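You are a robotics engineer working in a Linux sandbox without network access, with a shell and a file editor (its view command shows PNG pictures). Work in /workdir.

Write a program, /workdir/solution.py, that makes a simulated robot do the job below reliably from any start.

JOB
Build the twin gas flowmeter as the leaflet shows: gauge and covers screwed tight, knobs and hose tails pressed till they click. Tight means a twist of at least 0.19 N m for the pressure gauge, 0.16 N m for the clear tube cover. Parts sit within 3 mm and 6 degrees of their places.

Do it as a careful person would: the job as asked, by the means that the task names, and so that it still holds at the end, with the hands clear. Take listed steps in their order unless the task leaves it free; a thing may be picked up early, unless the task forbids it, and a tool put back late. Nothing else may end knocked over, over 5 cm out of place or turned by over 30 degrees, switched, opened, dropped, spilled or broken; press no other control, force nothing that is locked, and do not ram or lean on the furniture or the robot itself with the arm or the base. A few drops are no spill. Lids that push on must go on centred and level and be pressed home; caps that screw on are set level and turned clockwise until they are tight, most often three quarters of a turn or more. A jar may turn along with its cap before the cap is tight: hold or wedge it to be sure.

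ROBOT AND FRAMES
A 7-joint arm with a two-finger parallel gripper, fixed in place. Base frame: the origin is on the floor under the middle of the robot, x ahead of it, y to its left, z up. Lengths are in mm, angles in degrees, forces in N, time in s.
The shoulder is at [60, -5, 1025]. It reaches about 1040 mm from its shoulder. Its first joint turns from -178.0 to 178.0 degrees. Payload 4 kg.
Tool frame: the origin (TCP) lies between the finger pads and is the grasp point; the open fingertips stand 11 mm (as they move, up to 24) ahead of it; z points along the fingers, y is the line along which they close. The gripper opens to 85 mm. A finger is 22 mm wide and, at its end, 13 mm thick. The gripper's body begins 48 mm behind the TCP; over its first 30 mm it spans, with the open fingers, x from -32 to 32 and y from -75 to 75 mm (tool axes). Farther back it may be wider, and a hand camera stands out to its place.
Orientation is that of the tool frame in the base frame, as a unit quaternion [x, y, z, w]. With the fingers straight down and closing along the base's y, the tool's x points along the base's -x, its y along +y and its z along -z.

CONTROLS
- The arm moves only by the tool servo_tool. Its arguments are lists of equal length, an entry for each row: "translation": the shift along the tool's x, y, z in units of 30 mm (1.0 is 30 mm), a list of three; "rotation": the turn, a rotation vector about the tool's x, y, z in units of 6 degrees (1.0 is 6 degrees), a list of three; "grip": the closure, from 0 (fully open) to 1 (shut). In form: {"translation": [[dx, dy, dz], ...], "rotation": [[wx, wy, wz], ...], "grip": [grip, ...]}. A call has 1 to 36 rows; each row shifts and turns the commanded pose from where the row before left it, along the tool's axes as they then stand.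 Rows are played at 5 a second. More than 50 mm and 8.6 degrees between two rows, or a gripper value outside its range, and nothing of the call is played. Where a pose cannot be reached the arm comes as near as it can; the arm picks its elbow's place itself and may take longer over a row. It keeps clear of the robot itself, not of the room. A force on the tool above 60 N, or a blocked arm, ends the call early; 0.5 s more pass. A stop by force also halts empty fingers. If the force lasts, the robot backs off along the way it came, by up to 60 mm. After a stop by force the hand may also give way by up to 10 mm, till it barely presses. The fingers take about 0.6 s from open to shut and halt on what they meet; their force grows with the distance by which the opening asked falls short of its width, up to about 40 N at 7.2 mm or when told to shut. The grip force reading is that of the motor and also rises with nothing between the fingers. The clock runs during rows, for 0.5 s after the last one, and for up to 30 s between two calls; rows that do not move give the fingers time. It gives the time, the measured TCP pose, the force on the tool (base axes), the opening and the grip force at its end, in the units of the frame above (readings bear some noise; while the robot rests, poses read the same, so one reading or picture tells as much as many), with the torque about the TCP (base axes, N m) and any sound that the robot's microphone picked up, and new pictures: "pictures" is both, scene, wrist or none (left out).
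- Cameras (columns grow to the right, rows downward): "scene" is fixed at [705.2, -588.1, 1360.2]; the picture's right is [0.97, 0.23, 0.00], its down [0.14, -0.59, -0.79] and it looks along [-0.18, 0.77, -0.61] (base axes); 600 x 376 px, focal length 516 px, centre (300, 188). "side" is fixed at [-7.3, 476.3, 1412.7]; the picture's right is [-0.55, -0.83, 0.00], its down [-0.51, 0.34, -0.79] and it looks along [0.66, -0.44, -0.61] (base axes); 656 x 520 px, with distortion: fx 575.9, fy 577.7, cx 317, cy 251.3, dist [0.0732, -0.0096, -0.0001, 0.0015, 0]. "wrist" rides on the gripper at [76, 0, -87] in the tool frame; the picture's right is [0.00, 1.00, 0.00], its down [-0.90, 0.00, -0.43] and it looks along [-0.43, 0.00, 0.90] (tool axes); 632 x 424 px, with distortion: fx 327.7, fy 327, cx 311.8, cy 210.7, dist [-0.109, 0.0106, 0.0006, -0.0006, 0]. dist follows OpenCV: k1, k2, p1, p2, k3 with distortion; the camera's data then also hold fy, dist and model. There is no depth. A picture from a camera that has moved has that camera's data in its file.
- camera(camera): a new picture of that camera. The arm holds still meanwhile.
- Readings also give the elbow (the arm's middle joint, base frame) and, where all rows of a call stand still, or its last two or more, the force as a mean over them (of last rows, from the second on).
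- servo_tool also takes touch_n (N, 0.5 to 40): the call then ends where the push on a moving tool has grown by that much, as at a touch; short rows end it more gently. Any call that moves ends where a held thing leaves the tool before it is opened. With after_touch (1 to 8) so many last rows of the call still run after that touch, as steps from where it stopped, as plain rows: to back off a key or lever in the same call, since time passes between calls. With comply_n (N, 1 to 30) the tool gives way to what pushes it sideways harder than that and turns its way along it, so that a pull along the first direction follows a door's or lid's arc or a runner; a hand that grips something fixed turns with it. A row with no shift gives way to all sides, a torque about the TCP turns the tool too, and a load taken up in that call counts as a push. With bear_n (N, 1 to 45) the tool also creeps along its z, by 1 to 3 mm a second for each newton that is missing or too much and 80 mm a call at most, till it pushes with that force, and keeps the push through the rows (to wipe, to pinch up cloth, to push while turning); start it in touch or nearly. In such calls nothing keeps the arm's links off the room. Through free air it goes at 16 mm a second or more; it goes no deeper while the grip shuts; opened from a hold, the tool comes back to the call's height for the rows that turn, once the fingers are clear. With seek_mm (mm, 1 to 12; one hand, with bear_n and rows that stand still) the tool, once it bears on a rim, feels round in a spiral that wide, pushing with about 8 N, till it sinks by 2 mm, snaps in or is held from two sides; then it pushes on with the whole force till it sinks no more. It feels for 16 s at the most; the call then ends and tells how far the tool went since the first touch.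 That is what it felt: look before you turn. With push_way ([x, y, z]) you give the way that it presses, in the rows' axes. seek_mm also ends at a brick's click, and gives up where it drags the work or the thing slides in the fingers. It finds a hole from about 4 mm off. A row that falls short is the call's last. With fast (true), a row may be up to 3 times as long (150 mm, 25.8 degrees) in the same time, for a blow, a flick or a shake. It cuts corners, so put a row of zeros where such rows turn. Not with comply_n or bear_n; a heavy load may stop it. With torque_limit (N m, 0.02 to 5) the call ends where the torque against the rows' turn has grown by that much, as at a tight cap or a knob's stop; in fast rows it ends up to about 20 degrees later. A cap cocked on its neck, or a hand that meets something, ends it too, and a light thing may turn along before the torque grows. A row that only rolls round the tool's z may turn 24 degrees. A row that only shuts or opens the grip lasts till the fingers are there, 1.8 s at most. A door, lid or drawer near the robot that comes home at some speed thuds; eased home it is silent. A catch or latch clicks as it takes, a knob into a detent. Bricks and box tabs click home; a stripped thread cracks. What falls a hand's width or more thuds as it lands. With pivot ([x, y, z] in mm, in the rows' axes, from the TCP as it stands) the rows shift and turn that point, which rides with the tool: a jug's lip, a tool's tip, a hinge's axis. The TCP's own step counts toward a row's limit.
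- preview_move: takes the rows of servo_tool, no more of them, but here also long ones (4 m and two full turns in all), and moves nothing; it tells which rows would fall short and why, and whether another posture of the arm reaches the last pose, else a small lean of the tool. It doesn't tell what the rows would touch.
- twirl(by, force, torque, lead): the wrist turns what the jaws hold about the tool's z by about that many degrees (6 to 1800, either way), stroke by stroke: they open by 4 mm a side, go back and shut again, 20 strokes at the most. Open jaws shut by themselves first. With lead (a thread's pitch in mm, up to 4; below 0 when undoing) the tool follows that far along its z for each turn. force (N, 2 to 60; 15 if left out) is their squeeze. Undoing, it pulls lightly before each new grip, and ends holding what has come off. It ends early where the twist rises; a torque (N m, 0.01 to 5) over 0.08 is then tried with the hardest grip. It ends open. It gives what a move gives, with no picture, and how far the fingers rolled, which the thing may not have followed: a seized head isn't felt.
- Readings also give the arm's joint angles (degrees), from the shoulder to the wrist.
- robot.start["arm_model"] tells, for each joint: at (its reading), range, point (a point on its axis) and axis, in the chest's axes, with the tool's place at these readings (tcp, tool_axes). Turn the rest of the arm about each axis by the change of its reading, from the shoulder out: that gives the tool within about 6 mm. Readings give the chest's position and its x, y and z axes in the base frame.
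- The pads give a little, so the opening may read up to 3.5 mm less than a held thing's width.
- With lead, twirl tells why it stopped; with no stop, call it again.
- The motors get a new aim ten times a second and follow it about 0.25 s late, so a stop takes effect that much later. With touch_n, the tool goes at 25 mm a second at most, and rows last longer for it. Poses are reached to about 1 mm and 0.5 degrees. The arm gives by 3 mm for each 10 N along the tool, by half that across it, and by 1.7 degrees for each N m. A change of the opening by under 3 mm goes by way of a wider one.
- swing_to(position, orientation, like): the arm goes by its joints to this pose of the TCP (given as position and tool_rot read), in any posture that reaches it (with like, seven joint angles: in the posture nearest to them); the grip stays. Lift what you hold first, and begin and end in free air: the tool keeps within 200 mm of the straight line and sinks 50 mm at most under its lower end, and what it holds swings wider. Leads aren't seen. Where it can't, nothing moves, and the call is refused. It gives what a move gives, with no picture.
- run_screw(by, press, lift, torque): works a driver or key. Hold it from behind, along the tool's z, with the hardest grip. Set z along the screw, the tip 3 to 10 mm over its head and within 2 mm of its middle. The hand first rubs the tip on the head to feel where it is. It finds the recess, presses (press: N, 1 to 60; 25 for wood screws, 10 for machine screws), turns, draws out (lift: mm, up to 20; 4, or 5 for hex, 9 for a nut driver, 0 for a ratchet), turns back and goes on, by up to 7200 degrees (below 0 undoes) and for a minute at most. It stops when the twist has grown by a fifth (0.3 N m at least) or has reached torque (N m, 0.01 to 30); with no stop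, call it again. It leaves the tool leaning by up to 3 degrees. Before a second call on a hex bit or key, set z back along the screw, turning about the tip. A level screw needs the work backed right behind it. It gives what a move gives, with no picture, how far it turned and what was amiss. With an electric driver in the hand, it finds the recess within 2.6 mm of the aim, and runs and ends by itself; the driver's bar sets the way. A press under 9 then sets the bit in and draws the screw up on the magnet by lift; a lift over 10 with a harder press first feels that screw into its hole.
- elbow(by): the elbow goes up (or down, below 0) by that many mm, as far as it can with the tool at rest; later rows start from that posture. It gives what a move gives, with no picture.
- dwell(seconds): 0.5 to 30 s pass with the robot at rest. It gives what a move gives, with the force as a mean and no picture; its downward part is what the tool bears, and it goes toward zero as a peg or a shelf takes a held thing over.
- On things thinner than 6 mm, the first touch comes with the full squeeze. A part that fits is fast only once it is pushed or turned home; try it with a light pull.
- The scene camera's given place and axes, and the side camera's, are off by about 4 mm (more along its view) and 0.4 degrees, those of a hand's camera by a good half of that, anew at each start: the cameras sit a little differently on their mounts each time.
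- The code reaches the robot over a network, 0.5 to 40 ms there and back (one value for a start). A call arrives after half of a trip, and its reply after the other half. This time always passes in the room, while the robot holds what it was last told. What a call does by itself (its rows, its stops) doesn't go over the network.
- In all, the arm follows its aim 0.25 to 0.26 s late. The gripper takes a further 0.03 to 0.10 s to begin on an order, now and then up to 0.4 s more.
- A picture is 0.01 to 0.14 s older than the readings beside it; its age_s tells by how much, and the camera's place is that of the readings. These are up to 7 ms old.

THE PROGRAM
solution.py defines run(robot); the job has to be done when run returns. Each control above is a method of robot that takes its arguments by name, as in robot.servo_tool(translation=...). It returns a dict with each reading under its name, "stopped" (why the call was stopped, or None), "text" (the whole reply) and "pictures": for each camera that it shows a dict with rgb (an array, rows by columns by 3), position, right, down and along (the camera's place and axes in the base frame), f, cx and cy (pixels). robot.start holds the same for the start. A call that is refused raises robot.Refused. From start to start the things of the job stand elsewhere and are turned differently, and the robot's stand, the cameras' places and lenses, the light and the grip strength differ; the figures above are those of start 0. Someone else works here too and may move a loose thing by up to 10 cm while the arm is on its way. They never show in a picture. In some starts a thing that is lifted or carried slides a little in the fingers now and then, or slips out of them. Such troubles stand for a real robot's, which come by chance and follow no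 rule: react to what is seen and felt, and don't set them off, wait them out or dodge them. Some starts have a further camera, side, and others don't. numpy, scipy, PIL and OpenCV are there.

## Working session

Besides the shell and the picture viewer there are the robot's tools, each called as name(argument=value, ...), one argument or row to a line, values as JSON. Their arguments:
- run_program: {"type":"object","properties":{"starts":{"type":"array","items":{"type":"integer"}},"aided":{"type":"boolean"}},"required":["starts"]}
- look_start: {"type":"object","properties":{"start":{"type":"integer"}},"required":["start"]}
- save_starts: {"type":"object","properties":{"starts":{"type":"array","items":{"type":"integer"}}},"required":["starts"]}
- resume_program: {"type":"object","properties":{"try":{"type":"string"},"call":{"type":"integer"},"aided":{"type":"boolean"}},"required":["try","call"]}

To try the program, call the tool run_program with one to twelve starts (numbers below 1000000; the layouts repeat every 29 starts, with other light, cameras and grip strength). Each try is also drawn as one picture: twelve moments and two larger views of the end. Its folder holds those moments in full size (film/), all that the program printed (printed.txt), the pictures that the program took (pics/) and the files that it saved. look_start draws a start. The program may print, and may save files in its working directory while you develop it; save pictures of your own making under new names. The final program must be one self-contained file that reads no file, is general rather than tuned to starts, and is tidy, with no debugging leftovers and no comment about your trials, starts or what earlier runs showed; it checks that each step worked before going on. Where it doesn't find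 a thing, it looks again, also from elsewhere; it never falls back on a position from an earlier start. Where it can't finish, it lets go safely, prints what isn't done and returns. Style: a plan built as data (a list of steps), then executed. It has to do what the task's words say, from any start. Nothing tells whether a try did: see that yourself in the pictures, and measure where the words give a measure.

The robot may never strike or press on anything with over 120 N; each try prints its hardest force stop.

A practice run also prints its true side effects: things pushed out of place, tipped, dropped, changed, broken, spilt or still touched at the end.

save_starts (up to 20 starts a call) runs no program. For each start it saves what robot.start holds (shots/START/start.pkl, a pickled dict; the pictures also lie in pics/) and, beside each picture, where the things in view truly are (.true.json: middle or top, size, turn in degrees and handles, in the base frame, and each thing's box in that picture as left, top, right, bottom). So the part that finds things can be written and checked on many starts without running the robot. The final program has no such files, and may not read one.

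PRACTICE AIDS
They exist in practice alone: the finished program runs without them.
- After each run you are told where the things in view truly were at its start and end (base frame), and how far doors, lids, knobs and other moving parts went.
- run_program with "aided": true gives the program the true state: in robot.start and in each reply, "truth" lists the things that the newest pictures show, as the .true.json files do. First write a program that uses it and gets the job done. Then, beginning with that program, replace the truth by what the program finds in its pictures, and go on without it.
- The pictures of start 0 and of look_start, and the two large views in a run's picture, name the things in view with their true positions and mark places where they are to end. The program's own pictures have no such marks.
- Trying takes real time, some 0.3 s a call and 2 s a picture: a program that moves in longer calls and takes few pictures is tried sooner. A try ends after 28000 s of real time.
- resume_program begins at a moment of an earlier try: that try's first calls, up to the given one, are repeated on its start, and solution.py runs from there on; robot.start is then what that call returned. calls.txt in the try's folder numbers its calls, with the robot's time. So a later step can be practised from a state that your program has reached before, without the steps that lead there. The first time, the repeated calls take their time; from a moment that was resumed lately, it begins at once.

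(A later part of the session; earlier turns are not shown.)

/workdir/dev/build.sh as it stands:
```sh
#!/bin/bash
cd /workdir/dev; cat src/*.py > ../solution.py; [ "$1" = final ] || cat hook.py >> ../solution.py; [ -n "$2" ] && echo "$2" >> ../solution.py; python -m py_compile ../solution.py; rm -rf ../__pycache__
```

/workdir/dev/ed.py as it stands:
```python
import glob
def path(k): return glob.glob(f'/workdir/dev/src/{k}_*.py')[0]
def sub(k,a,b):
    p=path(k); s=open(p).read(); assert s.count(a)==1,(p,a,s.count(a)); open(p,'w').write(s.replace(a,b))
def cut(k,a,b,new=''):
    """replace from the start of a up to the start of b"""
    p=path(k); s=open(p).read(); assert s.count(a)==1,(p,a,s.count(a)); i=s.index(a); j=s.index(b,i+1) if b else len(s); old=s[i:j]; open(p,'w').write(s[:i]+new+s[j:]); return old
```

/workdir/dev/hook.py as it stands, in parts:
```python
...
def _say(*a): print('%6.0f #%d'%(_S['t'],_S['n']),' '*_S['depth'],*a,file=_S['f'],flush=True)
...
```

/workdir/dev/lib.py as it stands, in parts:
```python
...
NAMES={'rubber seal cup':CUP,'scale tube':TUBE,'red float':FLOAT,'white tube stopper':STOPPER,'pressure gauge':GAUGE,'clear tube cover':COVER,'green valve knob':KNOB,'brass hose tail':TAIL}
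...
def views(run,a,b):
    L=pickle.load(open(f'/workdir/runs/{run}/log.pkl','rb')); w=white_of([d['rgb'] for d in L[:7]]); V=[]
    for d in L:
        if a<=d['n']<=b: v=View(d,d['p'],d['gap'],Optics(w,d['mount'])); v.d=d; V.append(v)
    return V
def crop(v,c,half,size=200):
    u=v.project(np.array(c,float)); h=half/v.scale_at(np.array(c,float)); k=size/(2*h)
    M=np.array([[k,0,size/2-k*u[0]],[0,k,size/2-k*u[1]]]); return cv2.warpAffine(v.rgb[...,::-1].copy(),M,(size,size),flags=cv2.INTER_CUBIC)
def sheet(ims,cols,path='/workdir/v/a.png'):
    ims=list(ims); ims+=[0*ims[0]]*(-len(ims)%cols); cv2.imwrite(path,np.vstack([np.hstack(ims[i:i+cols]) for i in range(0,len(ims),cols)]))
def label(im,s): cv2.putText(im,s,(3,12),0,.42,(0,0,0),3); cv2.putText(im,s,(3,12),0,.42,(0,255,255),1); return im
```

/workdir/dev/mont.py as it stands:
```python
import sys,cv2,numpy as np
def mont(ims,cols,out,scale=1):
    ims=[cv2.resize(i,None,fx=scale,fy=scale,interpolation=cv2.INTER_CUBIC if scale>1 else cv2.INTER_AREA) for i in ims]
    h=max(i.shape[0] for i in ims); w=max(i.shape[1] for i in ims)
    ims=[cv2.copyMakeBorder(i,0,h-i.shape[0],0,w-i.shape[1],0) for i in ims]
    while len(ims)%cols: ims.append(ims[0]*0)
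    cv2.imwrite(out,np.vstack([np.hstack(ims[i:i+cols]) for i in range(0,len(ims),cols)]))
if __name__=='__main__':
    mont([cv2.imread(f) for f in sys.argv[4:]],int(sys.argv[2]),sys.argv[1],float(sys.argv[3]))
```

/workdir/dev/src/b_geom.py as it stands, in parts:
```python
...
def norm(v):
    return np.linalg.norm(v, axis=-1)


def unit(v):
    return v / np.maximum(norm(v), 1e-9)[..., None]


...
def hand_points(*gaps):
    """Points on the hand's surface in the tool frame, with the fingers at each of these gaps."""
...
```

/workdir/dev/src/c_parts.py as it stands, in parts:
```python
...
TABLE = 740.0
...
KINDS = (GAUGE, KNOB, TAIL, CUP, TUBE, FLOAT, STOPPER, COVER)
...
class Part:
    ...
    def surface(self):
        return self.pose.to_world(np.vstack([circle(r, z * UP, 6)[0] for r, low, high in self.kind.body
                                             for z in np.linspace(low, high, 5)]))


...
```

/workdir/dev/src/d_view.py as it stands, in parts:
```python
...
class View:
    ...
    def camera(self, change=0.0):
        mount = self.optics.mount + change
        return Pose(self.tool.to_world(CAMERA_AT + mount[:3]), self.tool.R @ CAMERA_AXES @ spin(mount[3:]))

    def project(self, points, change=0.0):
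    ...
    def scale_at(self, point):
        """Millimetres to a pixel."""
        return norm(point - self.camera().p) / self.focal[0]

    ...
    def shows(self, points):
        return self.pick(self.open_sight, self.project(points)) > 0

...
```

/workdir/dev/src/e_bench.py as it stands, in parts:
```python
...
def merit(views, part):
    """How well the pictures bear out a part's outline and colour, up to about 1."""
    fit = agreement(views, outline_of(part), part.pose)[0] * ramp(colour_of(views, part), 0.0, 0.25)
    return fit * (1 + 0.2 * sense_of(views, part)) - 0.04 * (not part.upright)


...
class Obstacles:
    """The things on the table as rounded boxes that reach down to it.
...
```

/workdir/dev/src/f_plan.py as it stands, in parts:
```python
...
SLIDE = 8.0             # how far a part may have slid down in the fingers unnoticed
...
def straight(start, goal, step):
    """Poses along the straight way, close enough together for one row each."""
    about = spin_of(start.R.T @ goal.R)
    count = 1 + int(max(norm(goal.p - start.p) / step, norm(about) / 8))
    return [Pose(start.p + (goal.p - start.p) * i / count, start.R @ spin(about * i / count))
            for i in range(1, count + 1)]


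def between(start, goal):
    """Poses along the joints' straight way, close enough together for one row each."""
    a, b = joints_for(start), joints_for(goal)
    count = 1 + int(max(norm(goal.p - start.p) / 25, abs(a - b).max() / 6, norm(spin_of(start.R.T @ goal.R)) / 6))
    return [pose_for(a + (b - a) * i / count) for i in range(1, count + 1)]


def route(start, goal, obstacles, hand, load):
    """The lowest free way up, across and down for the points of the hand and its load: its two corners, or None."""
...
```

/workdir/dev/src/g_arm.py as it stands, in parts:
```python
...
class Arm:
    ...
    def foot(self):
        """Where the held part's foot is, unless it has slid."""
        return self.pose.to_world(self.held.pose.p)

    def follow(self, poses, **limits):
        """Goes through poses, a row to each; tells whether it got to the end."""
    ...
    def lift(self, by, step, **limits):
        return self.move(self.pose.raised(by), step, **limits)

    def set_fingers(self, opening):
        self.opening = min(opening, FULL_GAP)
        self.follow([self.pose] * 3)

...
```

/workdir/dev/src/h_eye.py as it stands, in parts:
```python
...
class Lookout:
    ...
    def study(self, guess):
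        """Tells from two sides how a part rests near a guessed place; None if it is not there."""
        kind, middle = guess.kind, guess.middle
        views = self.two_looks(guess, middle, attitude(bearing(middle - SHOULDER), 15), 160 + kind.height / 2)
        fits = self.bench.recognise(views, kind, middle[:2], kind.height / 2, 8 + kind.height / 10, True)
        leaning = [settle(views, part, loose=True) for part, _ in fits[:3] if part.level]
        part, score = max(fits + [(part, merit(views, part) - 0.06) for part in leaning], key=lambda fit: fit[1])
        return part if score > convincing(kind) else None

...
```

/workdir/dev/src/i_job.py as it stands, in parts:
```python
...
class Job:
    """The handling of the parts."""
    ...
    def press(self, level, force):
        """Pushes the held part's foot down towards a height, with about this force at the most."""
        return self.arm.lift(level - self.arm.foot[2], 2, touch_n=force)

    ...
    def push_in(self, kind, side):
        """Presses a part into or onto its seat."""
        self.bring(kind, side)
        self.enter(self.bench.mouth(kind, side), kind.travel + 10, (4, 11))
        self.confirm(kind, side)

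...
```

```bash
cd /workdir; dev/lg 021_start105 "." 230 | sed -n '335,385p' | cut -c1-200; grep -n "stopped" runs/021_start105/log.txt | grep -v "changed by\|torque" | cut -c1-260; cat runs/021_start105/printed.txt
```

```text
 838 #471 . elbow tcp [754.8 74. 939.2] az51 F [-0.1, -0.7, 0.6] Tz 0.01 gap 85.4 q [-2 -80 51 123] 
 847 #476 . elbow tcp [795.9 151.2 972.4] az130 F [-0.9, 0.0, -0.4] Tz 0.0 gap 85.4 q [21 9 84 111] 
 849 #478 inspect tube 1 => <tube [806. 137. 823.] s1 err[0.5 -0.1 -0.5] t0>
 849 #478 confirm tube 1
 849 #478 push_in tube 1 (1s)
 863 #481 . elbow tcp [412. 300.3 893.7] az263 F [-0.2, 0.0, 0.4] Tz 0.02 gap 85.4 q [22 -10 60 -128] 
 871 #487 sight <float [408. 272. 749.] s0 err[-0.8 -1. -0.1] t0> .. m0.67
 876 #488 tcp [411.4 268.8 807.9] az-52 F [0.0, 0.2, -0.1] Tz -0.01 gap 17.5 q [12 -3 38 -88] 
 877 #489 tcp [410.7 268.2 807.8] az-52 F [0.5, 0.7, 0.6] Tz 0.04 gap 17.5 q [12 -3 37 -88] 
 879 #490 tcp [410.1 269.8 786.2] az-52 F [0.2, 0.6, -0.4] Tz -0.01 gap 17.5 q [11 -4 34 -88] 
 880 #491 tcp [409.5 268.1 778.2] az-52 F [0.3, 0.1, 0.3] Tz 0.01 gap 17.5 q [11 -4 33 -88] 
 881 #492 tcp [411.5 269.3 774.2] az-52 F [0.1, 0.1, -0.2] Tz 0.03 gap 17.5 q [11 -4 32 -88] 
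 882 #493 tcp [410.7 268.7 772.7] az-52 F [-0.4, -0.6, -0.2] Tz -0.02 gap 17.5 q [11 -4 32 -88] 
 883 #494 tcp [410.8 268.7 772.7] az-52 F [0.4, 0.3, -0.5] Tz 0.01 gap 9.7 q [11 -4 32 -88] 
 883 #494 take <float [408. 272. 749.] s0 err[-0.8 -1. -0.1] t0> => T(P[411. 269. 772.] az-52 t5 > P[687. 120. 888.] az11 t5 w10+7 ) (5s)
 891 #498 carry P[687. 121. 910.] az11 t5
 891 #498 bring float -1 => T(P[411. 269. 772.] az-52 t5 > P[687. 120. 888.] az11 t5 w10+7 ) (5s)
 892 #499 foot [683.6 119. 871.7] az11 F [0.4, -0.4, -0.8] Tz -0.03 gap 9.7 q [-4 3 67 -1] 
 893 #500 foot [682.3 119.6 869.5] az11 F [-0.2, 0.7, 0.4] Tz -0.02 gap 9.7 q [-4 3 67 -1] 
 894 #501 foot [683.2 120. 865.8] az11 F [0.9, 0.2, -0.1] Tz 0.0 gap 9.7 q [-4 3 66 -1] 
 895 #502 foot [683.2 120.1 865.] az11 F [-0.4, -0.1, -0.5] Tz -0.01 gap 9.7 q [-4 3 66 -1] 
 896 #503 foot [684.2 119.6 857.2] az11 F [-0.2, 0.1, 1.3] Tz 0.01 gap 9.7 q [-4 3 65 -1] 
 896 #503 enter [683.21 119.72 863.] 6.0 [2.5] foot-mouth [0.96 -0.09 -5.8]
 907 #511 inspect float -1 => <float [683. 120. 812.] s0 err[-0.8 1.7 -0.1] t0>
 907 #511 confirm float -1
 907 #511 drop_in float -1 (5s)
 922 #515 . elbow tcp [399.9 332.7 905.8] az261 F [-0.5, -0.1, -0.2] Tz -0.02 gap 85.2 q [11 3 80 -146] 
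 929 #521 sight <float [389. 289. 749.] s0 err[-0.6 -0.5 -0.1] t0> .. m0.83 (1s)
 934 #522 tcp [388.4 289.9 810.6] az266 F [0.3, 0.7, 0.9] Tz 0.0 gap 23.9 q [13 3 60 -142] 
 934 #523 tcp [389.4 288.1 808.] az266 F [-0.6, 0.7, 0.0] Tz 0.0 gap 23.9 q [13 3 60 -142] 
 936 #524 tcp [389.8 288.2 788.7] az266 F [-0.4, 0.0, 0.6] Tz 0.03 gap 23.9 q [13 3 58 -143] 
 938 #525 tcp [389.8 288.6 780.5] az266 F [0.3, 0.3, -0.3] Tz 0.02 gap 23.9 q [13 3 57 -143] 
 939 #526 tcp [388.4 289.1 774.7] az266 F [-0.4, 0.3, -0.3] Tz 0.02 gap 23.9 q [13 3 56 -143] 
 939 #527 tcp [389.6 289.5 774.7] az266 F [0.0, -1.1, 0.7] Tz -0.06 gap 23.9 q [13 3 56 -143] 
 941 #528 tcp [389.6 289.5 774.6] az266 F [-0.5, 0.5, -0.5] Tz -0.01 gap 9.8 q [13 3 56 -143] 
 941 #528 take <float [389. 289. 749.] s0 err[-0.6 -0.5 -0.1] t0> => T(P[389. 289. 774.] az266 t20 > P[805. 137. 889.] az10 t20 w10+13 ) (3s)
 944 #530 foot [388.8 288.4 888.3] az266 F [0.3, -1.0, -0.4] Tz 0.0 gap 0.1 q [13 5 76 -141] thud 
 944 #530 /drop_in/bring/carry SETBACK the float slipped out of the fingers
 945 #531 tcp [390.2 290.3 930.1] az266 F [0.2, 0.6, -0.4] Tz 0.0 [0.03, 0.03] gap 0.1 q [13 5 77 -140] STOP 3: the held thing left the tool; the commanded pose is 
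 947 #532 empty_hand
 964 #537 . swing tcp [611.7 -108.7 1070.5] az84 F [-0.5, -0.3, 1.3] Tz 0.03 gap 85.2 q [-3 -12 96 100] 
 987 #557 take_stock => . missing ['float'] (2s)
 995 #559 . elbow tcp [784.9 73.5 844.3] az70 F [0.5, 0.4, 0.4] Tz 0.01 gap 85.2 q [-2 -63 70 117] 
 1004 #564 . elbow tcp [796.1 150.2 974.] az131 F [0.6, 0.5, -0.4] Tz 0.01 gap 85.2 q [21 8 84 112] 
 1006 #566 inspect float 1
 1014 #571 . elbow tcp [684.3 125.4 884.1] az71 F [0.5, 0.4, -0.3] Tz 0.03 gap 85.2 q [24 -5 97 59] 
 1015 #573 inspect float -1 => <float [683. 120. 812.] s0 err[-0.8 1.7 -0.1] t0>
 1015 #573 check_column -1
 1032 #581 . elbow tcp [792.2 128.8 914.8] az211 F [-0.2, 0.1, -0.4] Tz -0.02 gap 85.2 q [22 -42 46 -128] 
 1033 #583 inspect tube 1 => <tube [805. 137. 822.] s1 err[0.4 0.3 -0.6] t0>
 1033 #583 check_column 1
285:   719 #398      . servo foot [806.7 137.5 779.6] az11 F [-0.1, 0.6, -0.2] Tz -0.03 [0.03, -0.03] gap 21.8 q [ 0 -1 56  0]  stopped in row 6: the force on the tool passed its limit at 60 N (the 
373:   945 #531      . servo tcp [390.2 290.3 930.1] az266 F [0.2, 0.6, -0.4] Tz 0.0 [0.03, 0.03] gap 0.1 q [  13    5   77 -140]  stopped in row 3: the held thing left the tool; the commanded pose is 
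437:  1126 #634      . servo tcp [369.6 482.6 788.9] az-35 F [0.5, -0.2, -0.2] Tz 0.01 [0.02, 0.0] gap 0.1 q [  20   33   81 -129]  stopped in row 2: the held thing left the tool; the commanded pose is 
drop the right float into its tube: the float slipped out of the fingers
drop the right float into its tube: the float slipped out of the fingers
The flowmeter is built.
```

```bash
cd /workdir; dev/lg 021_start105 "." 230 | sed -n '274,292p' | cut -c1-200; sed -n '283,286p' runs/021_start105/log.txt; grep -n "^39[6-9] " runs/021_start105/calls.txt; echo; dev/lg 021_start105 "." 230 | sed -n '420,440p' | cut -c1-200
```

```text
 699 #386 tcp [389.2 491. 777.8] az11 F [0.4, 0.4, -0.5] Tz 0.01 gap 35.6 q [9 7 35 -56] 
 700 #387 tcp [387.2 490.1 775.7] az11 F [-0.6, -0.5, 0.5] Tz 0.0 gap 35.6 q [9 7 34 -57] 
 702 #388 tcp [387.2 490. 775.7] az11 F [0.6, -0.1, -0.1] Tz 0.0 gap 21.8 q [9 7 34 -57] 
 702 #388 take <cup [387. 490. 750.] s0 err[0.9 0.1 -0.5] t0> => T(P[388. 490. 776.] az11 t15 > P[807. 138. 815.] az10 t15 w23+13 ) (1s)
 712 #392 carry P[806. 137. 838.] az10 t15
 712 #392 bring cup 1 => T(P[388. 490. 776.] az11 t15 > P[807. 138. 815.] az10 t15 w23+13 ) (16s)
 713 #393 foot [804.9 136.7 796.8] az11 F [-1.1, -0.9, -0.7] Tz 0.01 gap 21.8 q [0 -1 58 0] 
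 714 #394 foot [805.4 138.1 794.] az11 F [0.5, 0.3, 0.3] Tz 0.03 gap 21.8 q [1 0 57 0] 
 715 #395 foot [805.9 137. 790.8] az11 F [0.9, -0.9, 0.1] Tz 0.03 gap 21.8 q [0 -1 57 0] 
 716 #396 foot [807. 137.6 789.8] az11 F [0.0, 0.0, -0.4] Tz -0.01 gap 21.8 q [1 -1 57 0] 
 717 #397 foot [806.3 137.7 786.9] az11 F [0.3, -0.7, 0.5] Tz -0.08 [-0.01, 0.01] gap 21.8 q [1 -1 57 0] STOP 4
 719 #398 foot [806.7 137.5 779.6] az11 F [-0.1, 0.6, -0.2] Tz -0.03 [0.03, -0.03] gap 21.8 q [0 -1 56 0] STOP 6
 719 #398 enter [805.94 137.42 788.] 19 [4 11] foot-mouth [0.73 0.03 -8.4]
 730 #403 . elbow tcp [777.4 60.2 897.] az70 F [0.9, 0.5, 0.8] Tz -0.02 gap 85.3 q [-2 -61 72 114] 
 739 #408 . elbow tcp [796.6 148.8 921.2] az130 F [0.2, 0.0, 0.1] Tz 0.01 gap 85.3 q [24 5 75 110] 
 741 #410 inspect cup 1 => <cup [806. 138. 788.] s0 err[-0.1 0.8 -1.1] t0>
 741 #410 confirm cup 1
 741 #410 push_in cup 1 (17s)
 749 #413 . elbow tcp [599.1 397.2 884.4] az36 F [0.0, -0.6, 0.2] Tz 0.05 gap 85.3 q [21 -19 62 11] 
   716 #396      . servo foot [807.  137.6 789.8] az11 F [0.0, 0.0, -0.4] Tz -0.01  gap 21.8 q [ 1 -1 57  0]  
   717 #397      . servo foot [806.3 137.7 786.9] az11 F [0.3, -0.7, 0.5] Tz -0.08 [-0.01, 0.01] gap 21.8 q [ 1 -1 57  0]  stopped in row 4: the force on the tool changed by as much as was aske
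   719 #398      . servo foot [806.7 137.5 779.6] az11 F [-0.1, 0.6, -0.2] Tz -0.03 [0.03, -0.03] gap 21.8 q [ 0 -1 56  0]  stopped in row 6: the force on the tool passed its limit at 60 N (the 
   719 #398    enter [805.94 137.42 788.  ] 19 [4 11] => None foot-mouth [ 0.73  0.03 -8.4 ] (0s)
396:396 715.6 s servo_tool
397:397 716.9 s servo_tool
398:398 718.6 s servo_tool
399:399 720.0 s servo_tool

 1102 #618 plan_turning <float [388. 445. 745.] s90 err[0.8 0.8 -0.2] t90> [0] False => T(P[395. 435. 768.] az-52 t-30 > P[369. 481. 764.] az-35 t60 w10+13 )
 1106 #621 sight <float [387. 445. 745.] s90 err[-0. 1.3 -0.2] t90> .. m0.35
 1106 #621 plan_turning <float [387. 445. 745.] s90 err[-0. 1.3 -0.2] t90> [0] False => T(P[395. 436. 768.] az-48 t-30 > P[369. 481. 764.] az-35 t60 w10+13 )
 1107 #622 tcp [393.6 436.1 803.7] az-48 F [-0.5, -0.6, -0.1] Tz 0.02 gap 22.1 q [20 -53 63 -49] 
 1108 #623 tcp [395.6 436.9 802.9] az-48 F [0.4, 0.1, 0.0] Tz 0.01 gap 22.1 q [20 -52 63 -49] 
 1110 #624 tcp [395.5 435.9 782.3] az-48 F [0.0, -0.7, 0.7] Tz 0.0 gap 22.1 q [19 -54 61 -46] 
 1111 #625 tcp [394.7 436.3 773.7] az-48 F [-1.1, -0.5, 1.0] Tz 0.02 gap 22.1 q [19 -54 60 -46] 
 1112 #626 tcp [395.9 437.2 770.4] az-48 F [0.0, -0.2, -1.5] Tz 0.0 gap 22.1 q [19 -54 60 -46] 
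 1113 #627 tcp [394.8 436.6 767.9] az-48 F [0.4, -0.1, -0.8] Tz 0.03 gap 22.1 q [19 -55 60 -45] 
 1115 #628 tcp [394.8 436.5 767.9] az-48 F [0.0, 0.0, -0.2] Tz -0.01 gap 9.5 q [19 -55 60 -45] 
 1115 #628 take <float [387. 445. 745.] s90 err[-0. 1.3 -0.2] t90> => T(P[395. 436. 768.] az-48 t-30 > P[369. 481. 764.] az-35 t60 w10+13 )
 1116 #629 foot [380.5 451.3 760.4] az-48 F [0.0, 0.4, 0.0] Tz 0.03 gap 9.5 q [19 -54 61 -47] 
 1118 #630 foot [381.4 451.6 832.3] az-48 F [0.6, 0.2, 0.3] Tz -0.01 gap 9.5 q [22 -50 68 -53] 
 1122 #631 foot [386.9 467.4 834.2] az-35 F [-0.1, -0.6, -0.1] Tz -0.03 gap 9.5 q [57 1 78 -105] 
 1124 #632 . elbow foot [387.2 467.3 834.4] az-35 F [1.0, -0.3, -0.4] Tz 0.0 gap 9.5 q [20 34 84 -125] 
 1125 #633 foot [388.4 469.5 764.4] az-35 F [0.2, -0.5, -0.3] Tz -0.01 gap 0.1 q [20 33 80 -129] 
 1125 #633 /drop_in/bring/turn_over/put_down/carry SETBACK the float slipped out of the fingers
 1126 #634 tcp [369.6 482.6 788.9] az-35 F [0.5, -0.2, -0.2] Tz 0.01 [0.02, 0.0] gap 0.1 q [20 33 81 -129] STOP 2: the held thing left the tool; the commanded pose is 
 1130 #635 empty_hand
 1144 #640 . swing tcp [611.7 -108.8 1069.5] az84 F [1.0, -0.3, 0.6] Tz -0.02 gap 85.1 q [-2 -13 95 101] 
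 1170 #660 take_stock => . missing ['float'] (1s)
```

```bash
cd /workdir; cat > /tmp/t26.py <<'E'
import sys; sys.path.insert(0,'/workdir/dev')
from lib import *
ims=[]
for v in views('021_start105',480,790):
    if not v.d['name'].endswith(('sight','study')): continue
    T=[t for t in v.d['truth'] if t['name']=='red float' and t['centre'][2]<760]
    if not T: continue
    t=min(T,key=lambda t:norm(v.project(np.array(t['centre'],float))-[316,200]))
    ims.append(label(crop(v,t['centre'],16,190),'%d t%d y%d'%(v.d['n'],t['tilt'],t['yaw'])))
print(len(ims),t); sheet(ims[:18],6)
E
python /tmp/t26.py; grep -h -B3 snap runs/021_*/log.txt | awk '/--/{print n; n=0} /stopped/{n++}' | sort | uniq -c
```

```text
24 {'name': 'red float', 'centre': [387.0, 492.0, 749.0], 'size': [10.0, 10.0, 18.0], 'yaw': -135.0, 'tilt': 180, 'foot_top_z': [740.0, 758.0]}
     24 1
     23 2
```

View /workdir/v/a.png

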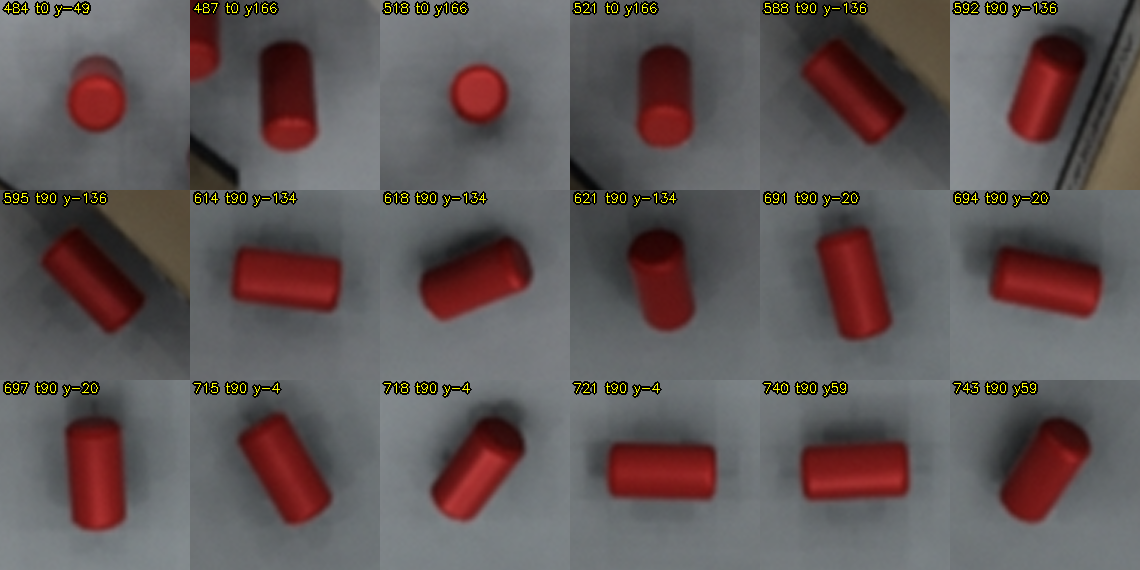

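```bash
cd /workdir/dev; cat > /tmp/e4.py <<'E'
import sys; sys.path.insert(0,'/workdir/dev')
from ed import *
sub('h','''        part, score = max(fits + [(part, merit(views, part) - 0.06) for part in leaning], key=lambda fit: fit[1])
''','''        fits += [(part, merit(views, part) - 0.06) for part in leaning if part.bottom > TABLE - 1.5]
        part, score = max(fits, key=lambda fit: fit[1])
''')
sub('i','self.arm.lift(level - self.arm.foot[2], 2, touch_n=force)','self.arm.lift(level - self.arm.foot[2], 1.25, touch_n=force)')
sub('i','kind.travel + 10, (4, 11))','kind.travel + 10, (4, 12))')
E
python /tmp/e4.py; cat > drop2.py <<'E'
# ---- practice only: lets go of a few parts on the way
_carry=Job.carry; _D={}
def _c(s,goal):
    a=s.arm
    if not _D:
        _D['rng']=r=np.random.default_rng(int(abs(np.sum(a.robot.start['position']))*10)+int(a.robot.start['pictures']['wrist']['rgb'].sum())%1000)
        _D['todo']=[KINDS[i] for i in r.choice(8,_N,replace=False)]; _say('DROPS',[k.name for k in _D['todo']])
    k,r=a.held.kind,_D['rng']
    if k in _D['todo'] and _S['tag'].endswith('bring') and (k.count==1 or r.random()<.5 or any(p.kind is k and p.side for p in s.bench.parts)):
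        _D['todo'].remove(k); a.lift(8+SLIDE+k.sunk,6)
        first,last=route(a.pose,goal,Obstacles(s.bench),hand_points(round(a.gap)),a.held.surface())
        path=straight(a.pose,first,25)+between(first,last); n=r.integers(1,len(path)+1)
        a.follow(path[:n]); _say('DROP',k.name,a.foot.round()); a.set_fingers(a.width+8); a.set_fingers(0)
    return _carry(s,goal)
Job.carry=_c
E
./build.sh dev "_N=3
$(cat drop2.py)"
```

```text
(no output)
```

run_program(
  starts=[116,118,119,124,128,129,131,133],
  aided=true,
)

```text
start 116: the program ran to its end; ended at 1940 s after 1120 calls; force stops 0; side effects: none; picture: runs/022_start116/film.png
truly, at the start (base frame, mm): gas block middle [676.0, -46.0, 768.0], turned -136.0 degrees; rubber seal cup middle [559.0, 185.0, 769.0], turned -60.0 degrees; scale tube middle [524.0, 318.0, 784.0], turned -51.0 degrees; red float middle [583.0, -3.0, 749.0], turned -136.0 degrees; white tube stopper middle [501.0, 17.0, 750.0], turned 44.0 degrees; rubber seal cup middle [456.0, 288.0, 769.0], turned 7.0 degrees; scale tube middle [565.0, 268.0, 784.0], turned -51.0 degrees; red float middle [632.0, 54.0, 749.0], turned 154.0 degrees; white tube stopper middle [767.0, 148.0, 750.0], turned 28.0 degrees; pressure gauge middle [399.0, 175.0, 776.0], turned -51.0 degrees; clear tube cover middle [496.0, 224.0, 811.0], turned -4.0 degrees; green valve knob middle [456.0, 348.0, 769.0], turned 176.0 degrees; brass hose tail middle [637.0, 136.0, 760.0], turned 123.0 degrees; clear tube cover middle [620.0, 213.0, 811.0], turned -9.0 degrees; green valve knob middle [377.0, 253.0, 769.0], turned 146.0 degrees; brass hose tail middle [811.0, 98.0, 760.0], turned -95.0 degrees
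truly, at the end (base frame, mm): gas block middle [676.0, -47.0, 768.0], turned -136.0 degrees; rubber seal cup middle [730.0, -14.0, 788.0], turned -69.0 degrees; scale tube middle [640.0, -100.0, 823.0], turned -94.0 degrees; red float middle [730.0, -14.0, 812.0], turned -82.0 degrees; white tube stopper middle [640.0, -100.0, 865.0], turned 28.0 degrees; rubber seal cup middle [640.0, -100.0, 788.0], turned -168.0 degrees; scale tube middle [729.0, -14.0, 823.0], turned -41.0 degrees; red float middle [640.0, -100.0, 812.0], turned 60.0 degrees; white tube stopper middle [729.0, -14.0, 865.0], turned 14.0 degrees; pressure gauge middle [685.0, -56.0, 803.0], turned -81.0 degrees; clear tube cover middle [640.0, -99.0, 831.0], turned -32.0 degrees; green valve knob middle [672.0, -7.0, 794.0], turned 95.0 degrees; brass hose tail middle [603.0, -72.0, 802.0], turned 172.0 degrees; clear tube cover middle [730.0, -14.0, 831.0], turned -69.0 degrees; green valve knob middle [636.0, -41.0, 794.0], turned 102.0 degrees; brass hose tail middle [705.0, 25.0, 802.0], turned -101.0 degrees
press the right hose tail till it clicks: the hose tail slipped out of the fingers
seat the right seal cup: the seal cup slipped out of the fingers
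stand the left scale tube in its cup: the scale tube slipped out of the fingers
The flowmeter is built.

start 118: the program ran to its end; ended at 657 s after 400 calls; force stops 0; side effects: none; picture: runs/022_start118/film.png
truly, at the start (base frame, mm): gas block middle [595.0, 153.0, 768.0], turned -131.0 degrees; rubber seal cup middle [404.0, 433.0, 770.0], turned 161.0 degrees; scale tube middle [538.0, 474.0, 784.0], turned -44.0 degrees; red float middle [352.0, 279.0, 749.0], turned -28.0 degrees; white tube stopper middle [267.0, 374.0, 750.0], turned -12.0 degrees; rubber seal cup middle [608.0, 324.0, 769.0], turned 52.0 degrees; scale tube middle [584.0, 429.0, 784.0], turned -44.0 degrees; red float middle [704.0, 347.0, 749.0], turned 63.0 degrees; white tube stopper middle [507.0, 575.0, 750.0], turned 106.0 degrees; pressure gauge middle [431.0, 317.0, 776.0], turned -44.0 degrees; clear tube cover middle [467.0, 478.0, 811.0], turned 14.0 degrees; green valve knob middle [562.0, 290.0, 769.0], turned 119.0 degrees; brass hose tail middle [272.0, 300.0, 760.0], turned 163.0 degrees; clear tube cover middle [631.0, 379.0, 811.0], turned -44.0 degrees; green valve knob middle [462.0, 266.0, 769.0], turned 84.0 degrees; brass hose tail middle [727.0, 107.0, 760.0], turned 155.0 degrees
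truly, at the end (base frame, mm): gas block middle [595.0, 153.0, 768.0], turned -131.0 degrees; rubber seal cup middle [404.0, 433.0, 770.0], turned 161.0 degrees; scale tube middle [538.0, 474.0, 784.0], turned -44.0 degrees; red float middle [352.0, 279.0, 749.0], turned -28.0 degrees; white tube stopper middle [267.0, 374.0, 750.0], turned -12.0 degrees; rubber seal cup middle [608.0, 324.0, 769.0], turned 52.0 degrees; scale tube middle [584.0, 429.0, 784.0], turned -44.0 degrees; red float middle [704.0, 347.0, 749.0], turned 63.0 degrees; white tube stopper middle [507.0, 575.0, 750.0], turned 106.0 degrees; pressure gauge middle [605.0, 144.0, 803.0], turned -65.0 degrees; clear tube cover middle [467.0, 478.0, 811.0], turned 14.0 degrees; green valve knob middle [588.0, 193.0, 794.0], turned 175.0 degrees; brass hose tail middle [516.0, 189.0, 747.0], turned -11.0 degrees; clear tube cover middle [631.0, 379.0, 811.0], turned -44.0 degrees; green valve knob middle [555.0, 155.0, 794.0], turned 68.0 degrees; brass hose tail middle [618.0, 226.0, 802.0], turned 168.0 degrees
press the right hose tail till it clicks: the hose tail slipped out of the fingers
press the right hose tail till it clicks: the hose tail cannot be reached
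press the right hose tail till it clicks: the hose tail cannot be reached
press the right hose tail till it clicks: the hose tail cannot be reached
press the right hose tail till it clicks: the hose tail cannot be reached
Not done: press the right hose tail till it clicks; seat the left seal cup; seat the right seal cup; stand the left scale tube in its cup; stand the right scale tube in its cup; drop the left float into its tube; drop the right float into its tube; put the stopper on the left tube; put the stopper on the right tube; screw the left tube cover tight; screw the right tube cover tight

start 119: the program ran to its end; ended at 766 s after 433 calls; force stops 0; side effects: none; picture: runs/022_start119/film.png
truly, at the start (base frame, mm): gas block middle [745.0, 166.0, 768.0], turned -41.0 degrees; rubber seal cup middle [519.0, 301.0, 769.0], turned 152.0 degrees; scale tube middle [551.0, 484.0, 784.0], turned -45.0 degrees; red float middle [621.0, 495.0, 749.0], turned -56.0 degrees; white tube stopper middle [429.0, 260.0, 750.0], turned -167.0 degrees; rubber seal cup middle [528.0, 365.0, 769.0], turned 54.0 degrees; scale tube middle [597.0, 439.0, 784.0], turned -45.0 degrees; red float middle [632.0, 291.0, 749.0], turned 57.0 degrees; white tube stopper middle [585.0, 175.0, 750.0], turned -126.0 degrees; pressure gauge middle [442.0, 329.0, 776.0], turned -45.0 degrees; clear tube cover middle [473.0, 482.0, 811.0], turned -83.0 degrees; green valve knob middle [397.0, 446.0, 769.0], turned 133.0 degrees; brass hose tail middle [598.0, 107.0, 760.0], turned 8.0 degrees; clear tube cover middle [615.0, 372.0, 811.0], turned 180.0 degrees; green valve knob middle [448.0, 422.0, 769.0], turned 19.0 degrees; brass hose tail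 middle [722.0, 373.0, 760.0], turned 161.0 degrees
truly, at the end (base frame, mm): gas block middle [745.0, 166.0, 768.0], turned -41.0 degrees; rubber seal cup middle [519.0, 301.0, 769.0], turned 152.0 degrees; scale tube middle [551.0, 484.0, 784.0], turned -45.0 degrees; red float middle [621.0, 495.0, 749.0], turned -56.0 degrees; white tube stopper middle [429.0, 260.0, 750.0], turned -167.0 degrees; rubber seal cup middle [528.0, 365.0, 769.0], turned 54.0 degrees; scale tube middle [597.0, 439.0, 784.0], turned -45.0 degrees; red float middle [939.0, 214.0, 749.0], turned -170.0 degrees; white tube stopper middle [585.0, 175.0, 750.0], turned -126.0 degrees; pressure gauge middle [635.0, 229.0, 763.0], turned 90.0 degrees; clear tube cover middle [473.0, 482.0, 811.0], turned -83.0 degrees; green valve knob middle [397.0, 446.0, 769.0], turned 133.0 degrees; brass hose tail middle [598.0, 107.0, 760.0], turned 8.0 degrees; clear tube cover middle [615.0, 372.0, 811.0], turned 180.0 degrees; green valve knob middle [448.0, 422.0, 769.0], turned 19.0 degrees; brass hose tail middle [722.0, 373.0, 760.0], turned 161.0 degrees
screw the pressure gauge tight: the pressure gauge slipped out of the fingers
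screw the pressure gauge tight: not in sight: pressure gauge
screw the pressure gauge tight: not in sight: pressure gauge
screw the pressure gauge tight: not in sight: pressure gauge
screw the pressure gauge tight: not in sight: pressure gauge
Not done: screw the pressure gauge tight; press the left valve knob till it clicks; press the right valve knob till it clicks; press the left hose tail till it clicks; press the right hose tail till it clicks; seat the left seal cup; seat the right seal cup; stand the left scale tube in its cup; stand the right scale tube in its cup; drop the left float into its tube; drop the right float into its tube; put the stopper on the left tube; put the stopper on the right tube; screw the left tube cover tight; screw the right tube cover tight

start 124: the program ran to its end; ended at 1471 s after 836 calls; force stops 0; side effects: none; picture: runs/022_start124/film.png
truly, at the start (base frame, mm): gas block middle [650.0, 44.0, 768.0], turned -122.0 degrees; rubber seal cup middle [363.0, 451.0, 769.0], turned 25.0 degrees; scale tube middle [453.0, 446.0, 784.0], turned -48.0 degrees; red float middle [462.0, 188.0, 749.0], turned 126.0 degrees; white tube stopper middle [251.0, 479.0, 750.0], turned 68.0 degrees; rubber seal cup middle [400.0, 254.0, 769.0], turned -29.0 degrees; scale tube middle [496.0, 399.0, 784.0], turned -48.0 degrees; red float middle [644.0, 227.0, 749.0], turned -7.0 degrees; white tube stopper middle [582.0, 442.0, 750.0], turned -164.0 degrees; pressure gauge middle [336.0, 297.0, 776.0], turned -48.0 degrees; clear tube cover middle [405.0, 495.0, 811.0], turned -48.0 degrees; green valve knob middle [272.0, 404.0, 769.0], turned -73.0 degrees; brass hose tail middle [206.0, 312.0, 760.0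], turned 147.0 degrees; clear tube cover middle [492.0, 306.0, 811.0], turned 150.0 degrees; green valve knob middle [313.0, 374.0, 769.0], turned -138.0 degrees; brass hose tail middle [727.0, 248.0, 760.0], turned 123.0 degrees
truly, at the end (base frame, mm): gas block middle [650.0, 44.0, 768.0], turned -122.0 degrees; rubber seal cup middle [694.0, 89.0, 788.0], turned -8.0 degrees; scale tube middle [628.0, -15.0, 823.0], turned -136.0 degrees; red float middle [627.0, -15.0, 812.0], turned 145.0 degrees; white tube stopper middle [626.0, 11.0, 789.0], turned 0.0 degrees; rubber seal cup middle [628.0, -15.0, 789.0], turned -68.0 degrees; scale tube middle [694.0, 89.0, 823.0], turned -81.0 degrees; red float middle [694.0, 88.0, 812.0], turned -39.0 degrees; white tube stopper middle [694.0, 89.0, 865.0], turned -151.0 degrees; pressure gauge middle [662.0, 37.0, 803.0], turned -86.0 degrees; clear tube cover middle [405.0, 495.0, 811.0], turned -48.0 degrees; green valve knob middle [610.0, 40.0, 794.0], turned -131.0 degrees; brass hose tail middle [586.0, 1.0, 801.0], turned 82.0 degrees; clear tube cover middle [492.0, 306.0, 811.0], turned 150.0 degrees; green valve knob middle [637.0, 82.0, 794.0], turned 144.0 degrees; brass hose tail middle [661.0, 120.0, 802.0], turned 115.0 degrees
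stand the right scale tube in its cup: the scale tube slipped out of the fingers
put the stopper on the right tube: the stopper slipped out of the fingers
put the stopper on the right tube: the stopper cannot be reached
put the stopper on the right tube: the stopper cannot be reached
put the stopper on the right tube: the stopper cannot be reached
put the stopper on the right tube: the stopper cannot be reached
Not done: put the stopper on the right tube; screw the left tube cover tight; screw the right tube cover tight

start 128: the program ran to its end; ended at 2241 s after 1263 calls; force stops 0; side effects: none; picture: runs/022_start128/film.png
truly, at the start (base frame, mm): gas block middle [736.0, -71.0, 768.0], turned -68.0 degrees; rubber seal cup middle [492.0, 83.0, 769.0], turned 92.0 degrees; scale tube middle [559.0, 303.0, 784.0], turned -42.0 degrees; red float middle [545.0, 15.0, 749.0], turned -72.0 degrees; white tube stopper middle [814.0, 118.0, 750.0], turned -80.0 degrees; rubber seal cup middle [561.0, 74.0, 769.0], turned -34.0 degrees; scale tube middle [606.0, 260.0, 784.0], turned -42.0 degrees; red float middle [540.0, 446.0, 749.0], turned -50.0 degrees; white tube stopper middle [781.0, 225.0, 750.0], turned -144.0 degrees; pressure gauge middle [456.0, 143.0, 776.0], turned -42.0 degrees; clear tube cover middle [488.0, 282.0, 811.0], turned 61.0 degrees; green valve knob middle [382.0, 251.0, 769.0], turned -48.0 degrees; brass hose tail middle [827.0, 199.0, 760.0], turned 137.0 degrees; clear tube cover middle [578.0, 192.0, 811.0], turned -123.0 degrees; green valve knob middle [521.0, 131.0, 769.0], turned -101.0 degrees; brass hose tail middle [510.0, -7.0, 760.0], turned -139.0 degrees
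truly, at the end (base frame, mm): gas block middle [736.0, -71.0, 768.0], turned -68.0 degrees; rubber seal cup middle [771.0, -123.0, 789.0], turned 163.0 degrees; scale tube middle [771.0, -124.0, 823.0], turned -84.0 degrees; red float middle [771.0, -123.0, 812.0], turned 1.0 degrees; white tube stopper middle [934.0, -414.0, 750.0], turned 111.0 degrees; rubber seal cup middle [726.0, -8.0, 788.0], turned -45.0 degrees; scale tube middle [726.0, -8.0, 823.0], turned -69.0 degrees; red float middle [726.0, -9.0, 812.0], turned -117.0 degrees; white tube stopper middle [727.0, -8.0, 865.0], turned -163.0 degrees; pressure gauge middle [749.0, -66.0, 803.0], turned 42.0 degrees; clear tube cover middle [488.0, 282.0, 811.0], turned 61.0 degrees; green valve knob middle [716.0, -105.0, 794.0], turned -90.0 degrees; brass hose tail middle [681.0, -17.0, 802.0], turned 72.0 degrees; clear tube cover middle [578.0, 192.0, 811.0], turned -123.0 degrees; green valve knob middle [698.0, -59.0, 794.0], turned 162.0 degrees; brass hose tail middle [733.0, -147.0, 802.0], turned -60.0 degrees
drop the left float into its tube: the fingers did not close on the float
drop the left float into its tube: the float slipped out of the fingers
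put the stopper on the right tube: the stopper slipped out of the fingers
put the stopper on the right tube: not in sight: stopper
put the stopper on the right tube: not in sight: stopper
put the stopper on the right tube: not in sight: stopper
put the stopper on the right tube: not in sight: stopper
Not done: put the stopper on the right tube; screw the left tube cover tight; screw the right tube cover tight

start 129: the program ran to its end; ended at 917 s after 531 calls; force stops 0; side effects: none; picture: runs/022_start129/film.png
truly, at the start (base frame, mm): gas block middle [782.0, 125.0, 768.0], turned -40.0 degrees; rubber seal cup middle [510.0, 390.0, 769.0], turned 6.0 degrees; scale tube middle [551.0, 413.0, 784.0], turned -45.0 degrees; red float middle [558.0, 134.0, 749.0], turned -84.0 degrees; white tube stopper middle [460.0, 150.0, 750.0], turned -62.0 degrees; rubber seal cup middle [522.0, 226.0, 769.0], turned -109.0 degrees; scale tube middle [597.0, 368.0, 784.0], turned -45.0 degrees; red float middle [585.0, 43.0, 749.0], turned 177.0 degrees; white tube stopper middle [315.0, 362.0, 750.0], turned -11.0 degrees; pressure gauge middle [442.0, 258.0, 776.0], turned -45.0 degrees; clear tube cover middle [501.0, 459.0, 811.0], turned -45.0 degrees; green valve knob middle [460.0, 424.0, 769.0], turned 158.0 degrees; brass hose tail middle [629.0, 419.0, 760.0], turned 49.0 degrees; clear tube cover middle [596.0, 281.0, 811.0], turned -166.0 degrees; green valve knob middle [515.0, 283.0, 769.0], turned -118.0 degrees; brass hose tail middle [648.0, 92.0, 760.0], turned 0.0 degrees
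truly, at the end (base frame, mm): gas block middle [782.0, 125.0, 768.0], turned -40.0 degrees; rubber seal cup middle [510.0, 390.0, 769.0], turned 6.0 degrees; scale tube middle [551.0, 413.0, 784.0], turned -45.0 degrees; red float middle [558.0, 134.0, 749.0], turned -84.0 degrees; white tube stopper middle [460.0, 150.0, 750.0], turned -62.0 degrees; rubber seal cup middle [522.0, 226.0, 769.0], turned -109.0 degrees; scale tube middle [597.0, 368.0, 784.0], turned -45.0 degrees; red float middle [585.0, 43.0, 749.0], turned 177.0 degrees; white tube stopper middle [315.0, 362.0, 750.0], turned -11.0 degrees; pressure gauge middle [791.0, 135.0, 803.0], turned -139.0 degrees; clear tube cover middle [501.0, 459.0, 811.0], turned -45.0 degrees; green valve knob middle [743.0, 186.0, 798.0], turned 165.0 degrees; brass hose tail middle [629.0, 419.0, 760.0], turned 49.0 degrees; clear tube cover middle [596.0, 281.0, 811.0], turned -166.0 degrees; green valve knob middle [743.0, 117.0, 794.0], turned -125.0 degrees; brass hose tail middle [648.0, 92.0, 760.0], turned 0.0 degrees
press the right valve knob till it clicks: the valve knob slipped out of the fingers
press the right valve knob till it clicks: not in sight: valve knob
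press the right valve knob till it clicks: not in sight: valve knob
press the right valve knob till it clicks: not in sight: valve knob
press the right valve knob till it clicks: not in sight: valve knob
Not done: press the right valve knob till it clicks; press the left hose tail till it clicks; press the right hose tail till it clicks; seat the left seal cup; seat the right seal cup; stand the left scale tube in its cup; stand the right scale tube in its cup; drop the left float into its tube; drop the right float into its tube; put the stopper on the left tube; put the stopper on the right tube; screw the left tube cover tight; screw the right tube cover tight

start 131: the program ran to its end; ended at 1684 s after 1032 calls; force stops 0; side effects: none; picture: runs/022_start131/film.png
truly, at the start (base frame, mm): gas block middle [698.0, 126.0, 768.0], turned 113.0 degrees; rubber seal cup middle [541.0, 439.0, 769.0], turned -136.0 degrees; scale tube middle [547.0, 483.0, 784.0], turned -46.0 degrees; red float middle [591.0, 255.0, 749.0], turned 144.0 degrees; white tube stopper middle [677.0, 355.0, 750.0], turned 105.0 degrees; rubber seal cup middle [492.0, 236.0, 769.0], turned -36.0 degrees; scale tube middle [592.0, 437.0, 784.0], turned -46.0 degrees; red float middle [492.0, 608.0, 749.0], turned 91.0 degrees; white tube stopper middle [327.0, 311.0, 750.0], turned 61.0 degrees; pressure gauge middle [436.0, 329.0, 776.0], turned -46.0 degrees; clear tube cover middle [458.0, 403.0, 811.0], turned 166.0 degrees; green valve knob middle [369.0, 371.0, 769.0], turned 94.0 degrees; brass hose tail middle [300.0, 437.0, 760.0], turned -11.0 degrees; clear tube cover middle [647.0, 401.0, 811.0], turned -64.0 degrees; green valve knob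 middle [578.0, 350.0, 769.0], turned 43.0 degrees; brass hose tail middle [585.0, 621.0, 760.0], turned 22.0 degrees
truly, at the end (base frame, mm): gas block middle [698.0, 126.0, 768.0], turned 113.0 degrees; rubber seal cup middle [662.0, 177.0, 789.0], turned -164.0 degrees; scale tube middle [662.0, 177.0, 823.0], turned -75.0 degrees; red float middle [686.0, 121.0, 828.0], turned 87.0 degrees; white tube stopper middle [677.0, 355.0, 750.0], turned 105.0 degrees; rubber seal cup middle [710.0, 63.0, 789.0], turned -68.0 degrees; scale tube middle [710.0, 63.0, 823.0], turned -37.0 degrees; red float middle [492.0, 608.0, 749.0], turned 91.0 degrees; white tube stopper middle [327.0, 311.0, 750.0], turned 61.0 degrees; pressure gauge middle [686.0, 121.0, 803.0], turned -11.0 degrees; clear tube cover middle [458.0, 403.0, 811.0], turned 166.0 degrees; green valve knob middle [718.0, 161.0, 794.0], turned 155.0 degrees; brass hose tail middle [755.0, 73.0, 802.0], turned -21.0 degrees; clear tube cover middle [647.0, 401.0, 811.0], turned -64.0 degrees; green valve knob middle [737.0, 115.0, 794.0], turned 29.0 degrees; brass hose tail middle [700.0, 203.0, 802.0], turned -7.0 degrees
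screw the pressure gauge tight: the pressure gauge slipped out of the fingers
press the left valve knob till it clicks: the valve knob slipped out of the fingers
drop the left float into its tube: the float slipped out of the fingers
drop the left float into its tube: not in sight: float
drop the left float into its tube: not in sight: float
drop the left float into its tube: not in sight: float
drop the left float into its tube: not in sight: float
Not done: drop the left float into its tube; drop the right float into its tube; put the stopper on the left tube; put the stopper on the right tube; screw the left tube cover tight; screw the right tube cover tight

start 133: the program ran to its end; ended at 1901 s after 1064 calls; force stops 0; side effects: none; picture: runs/022_start133/film.png
truly, at the start (base frame, mm): gas block middle [719.0, 77.0, 768.0], turned -178.0 degrees; rubber seal cup middle [409.0, 390.0, 769.0], turned 75.0 degrees; scale tube middle [445.0, 481.0, 784.0], turned -45.0 degrees; red float middle [354.0, 243.0, 749.0], turned 139.0 degrees; white tube stopper middle [602.0, 342.0, 750.0], turned 130.0 degrees; rubber seal cup middle [415.0, 545.0, 769.0], turned 43.0 degrees; scale tube middle [490.0, 436.0, 784.0], turned -45.0 degrees; red float middle [585.0, 251.0, 749.0], turned 176.0 degrees; white tube stopper middle [657.0, 270.0, 750.0], turned 155.0 degrees; pressure gauge middle [335.0, 326.0, 776.0], turned -45.0 degrees; clear tube cover middle [378.0, 504.0, 811.0], turned 126.0 degrees; green valve knob middle [361.0, 436.0, 769.0], turned -18.0 degrees; brass hose tail middle [168.0, 321.0, 760.0], turned 151.0 degrees; clear tube cover middle [490.0, 371.0, 811.0], turned -39.0 degrees; green valve knob middle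 [317.0, 400.0, 769.0], turned -138.0 degrees; brass hose tail middle [427.0, 128.0, 760.0], turned -28.0 degrees
truly, at the end (base frame, mm): gas block middle [719.0, 77.0, 768.0], turned -178.0 degrees; rubber seal cup middle [657.0, 62.0, 788.0], turned 61.0 degrees; scale tube middle [656.0, 62.0, 823.0], turned -61.0 degrees; red float middle [657.0, 61.0, 812.0], turned 84.0 degrees; white tube stopper middle [781.0, 66.0, 865.0], turned 73.0 degrees; rubber seal cup middle [782.0, 66.0, 788.0], turned -160.0 degrees; scale tube middle [781.0, 66.0, 823.0], turned 5.0 degrees; red float middle [781.0, 66.0, 812.0], turned 98.0 degrees; white tube stopper middle [657.0, 62.0, 865.0], turned 91.0 degrees; pressure gauge middle [719.0, 64.0, 803.0], turned -117.0 degrees; clear tube cover middle [657.0, 62.0, 831.0], turned 79.0 degrees; green valve knob middle [743.0, 110.0, 794.0], turned -55.0 degrees; brass hose tail middle [788.0, 111.0, 802.0], turned -167.0 degrees; clear tube cover middle [781.0, 66.0, 831.0], turned -29.0 degrees; green valve knob middle [693.0, 108.0, 794.0], turned 175.0 degrees; brass hose tail middle [648.0, 107.0, 802.0], turned -37.0 degrees
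screw the pressure gauge tight: the pressure gauge slipped out of the fingers
drop the right float into its tube: the float slipped out of the fingers
put the stopper on the left tube: the stopper slipped out of the fingers
The flowmeter is built.
```

```bash
cd /workdir; for s in 116 118 119 124 128 129 131 133; do echo $s $(grep "DROP " runs/022_start$s/log.txt | sed 's/.*DROP//'); done; cat > /tmp/t27.py <<'E'
import sys; sys.path.insert(0,'/workdir/dev')
from lib import *
ims=[]
for s,c in ((118,[516,189,747]),(119,[635,229,763]),(124,[626,11,789]),(129,[743,186,798]),(131,[686,121,828])):
    V=views('022_start%d'%s,0,9999); c=np.array(c,float)
    V=[v for v in V if v.shows(c) and any(norm(t['centre']-c)<3 and t['name'] in NAMES for t in v.d['truth'])]
    V.sort(key=lambda v:v.scale_at(c)); W=[]
    for v in V:
        if all(unit(v.camera().p-c)@unit(w.camera().p-c)<.94 for w in W): W.append(v)
    t=[t for t in V[0].d['truth'] if norm(t['centre']-c)<3][0]; print(s,t)
    ims+=[label(crop(v,c,55,230),'%d #%d'%(s,v.d['n'])) for v in (W*4)[:4]]
sheet([ims[i*4+j] for j in range(4) for i in range(5)],5)
E
python /tmp/t27.py; ls -la runs/022_*/log.pkl | awk '{print $5/1e6}' | xargs
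```

```text
116 hose tail [631. 42. 816.] seal cup [625. 4. 883.] scale tube [656. 164. 885.]
118 hose tail [512. 146. 799.]
119 pressure gauge [609. 290. 826.]
124 scale tube [562. 303. 837.] stopper [627. 11. 875.]
128 float [733. 59. 867.] stopper [793. -52. 869.]
129 valve knob [744. 187. 875.]
131 pressure gauge [684. 120. 811.] valve knob [598. 285. 873.] float [687. 121. 877.]
133 pressure gauge [480. 304. 825.] float [557. 254. 828.] stopper [752. 135. 869.]
118 {'name': 'brass hose tail', 'centre': [516.0, 189.0, 747.0], 'size': [15.0, 17.0, 41.0], 'yaw': -11.0, 'tilt': 90, 'foot_top_z': [740.0, 755.0]}
119 {'name': 'pressure gauge', 'centre': [635.0, 229.0, 763.0], 'size': [42.0, 42.0, 32.0], 'yaw': 90.0, 'tilt': 152, 'foot_top_z': [735.0, 792.0]}
124 {'name': 'white tube stopper', 'centre': [626.0, 11.0, 789.0], 'size': [21.0, 21.0, 20.0], 'yaw': 0.0, 'tilt': 0, 'foot_top_z': [779.0, 799.0]}
129 {'name': 'green valve knob', 'centre': [743.0, 186.0, 798.0], 'size': [22.0, 22.0, 18.0], 'yaw': 165.0, 'tilt': 0, 'foot_top_z': [789.0, 807.0]}
131 {'name': 'red float', 'centre': [686.0, 121.0, 828.0], 'size': [10.0, 10.0, 18.0], 'yaw': 87.0, 'tilt': 0, 'foot_top_z': [819.0, 837.0]}
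112.21 67.0047 113.826 121.098 207.469 110.598 180.03 109.795
```

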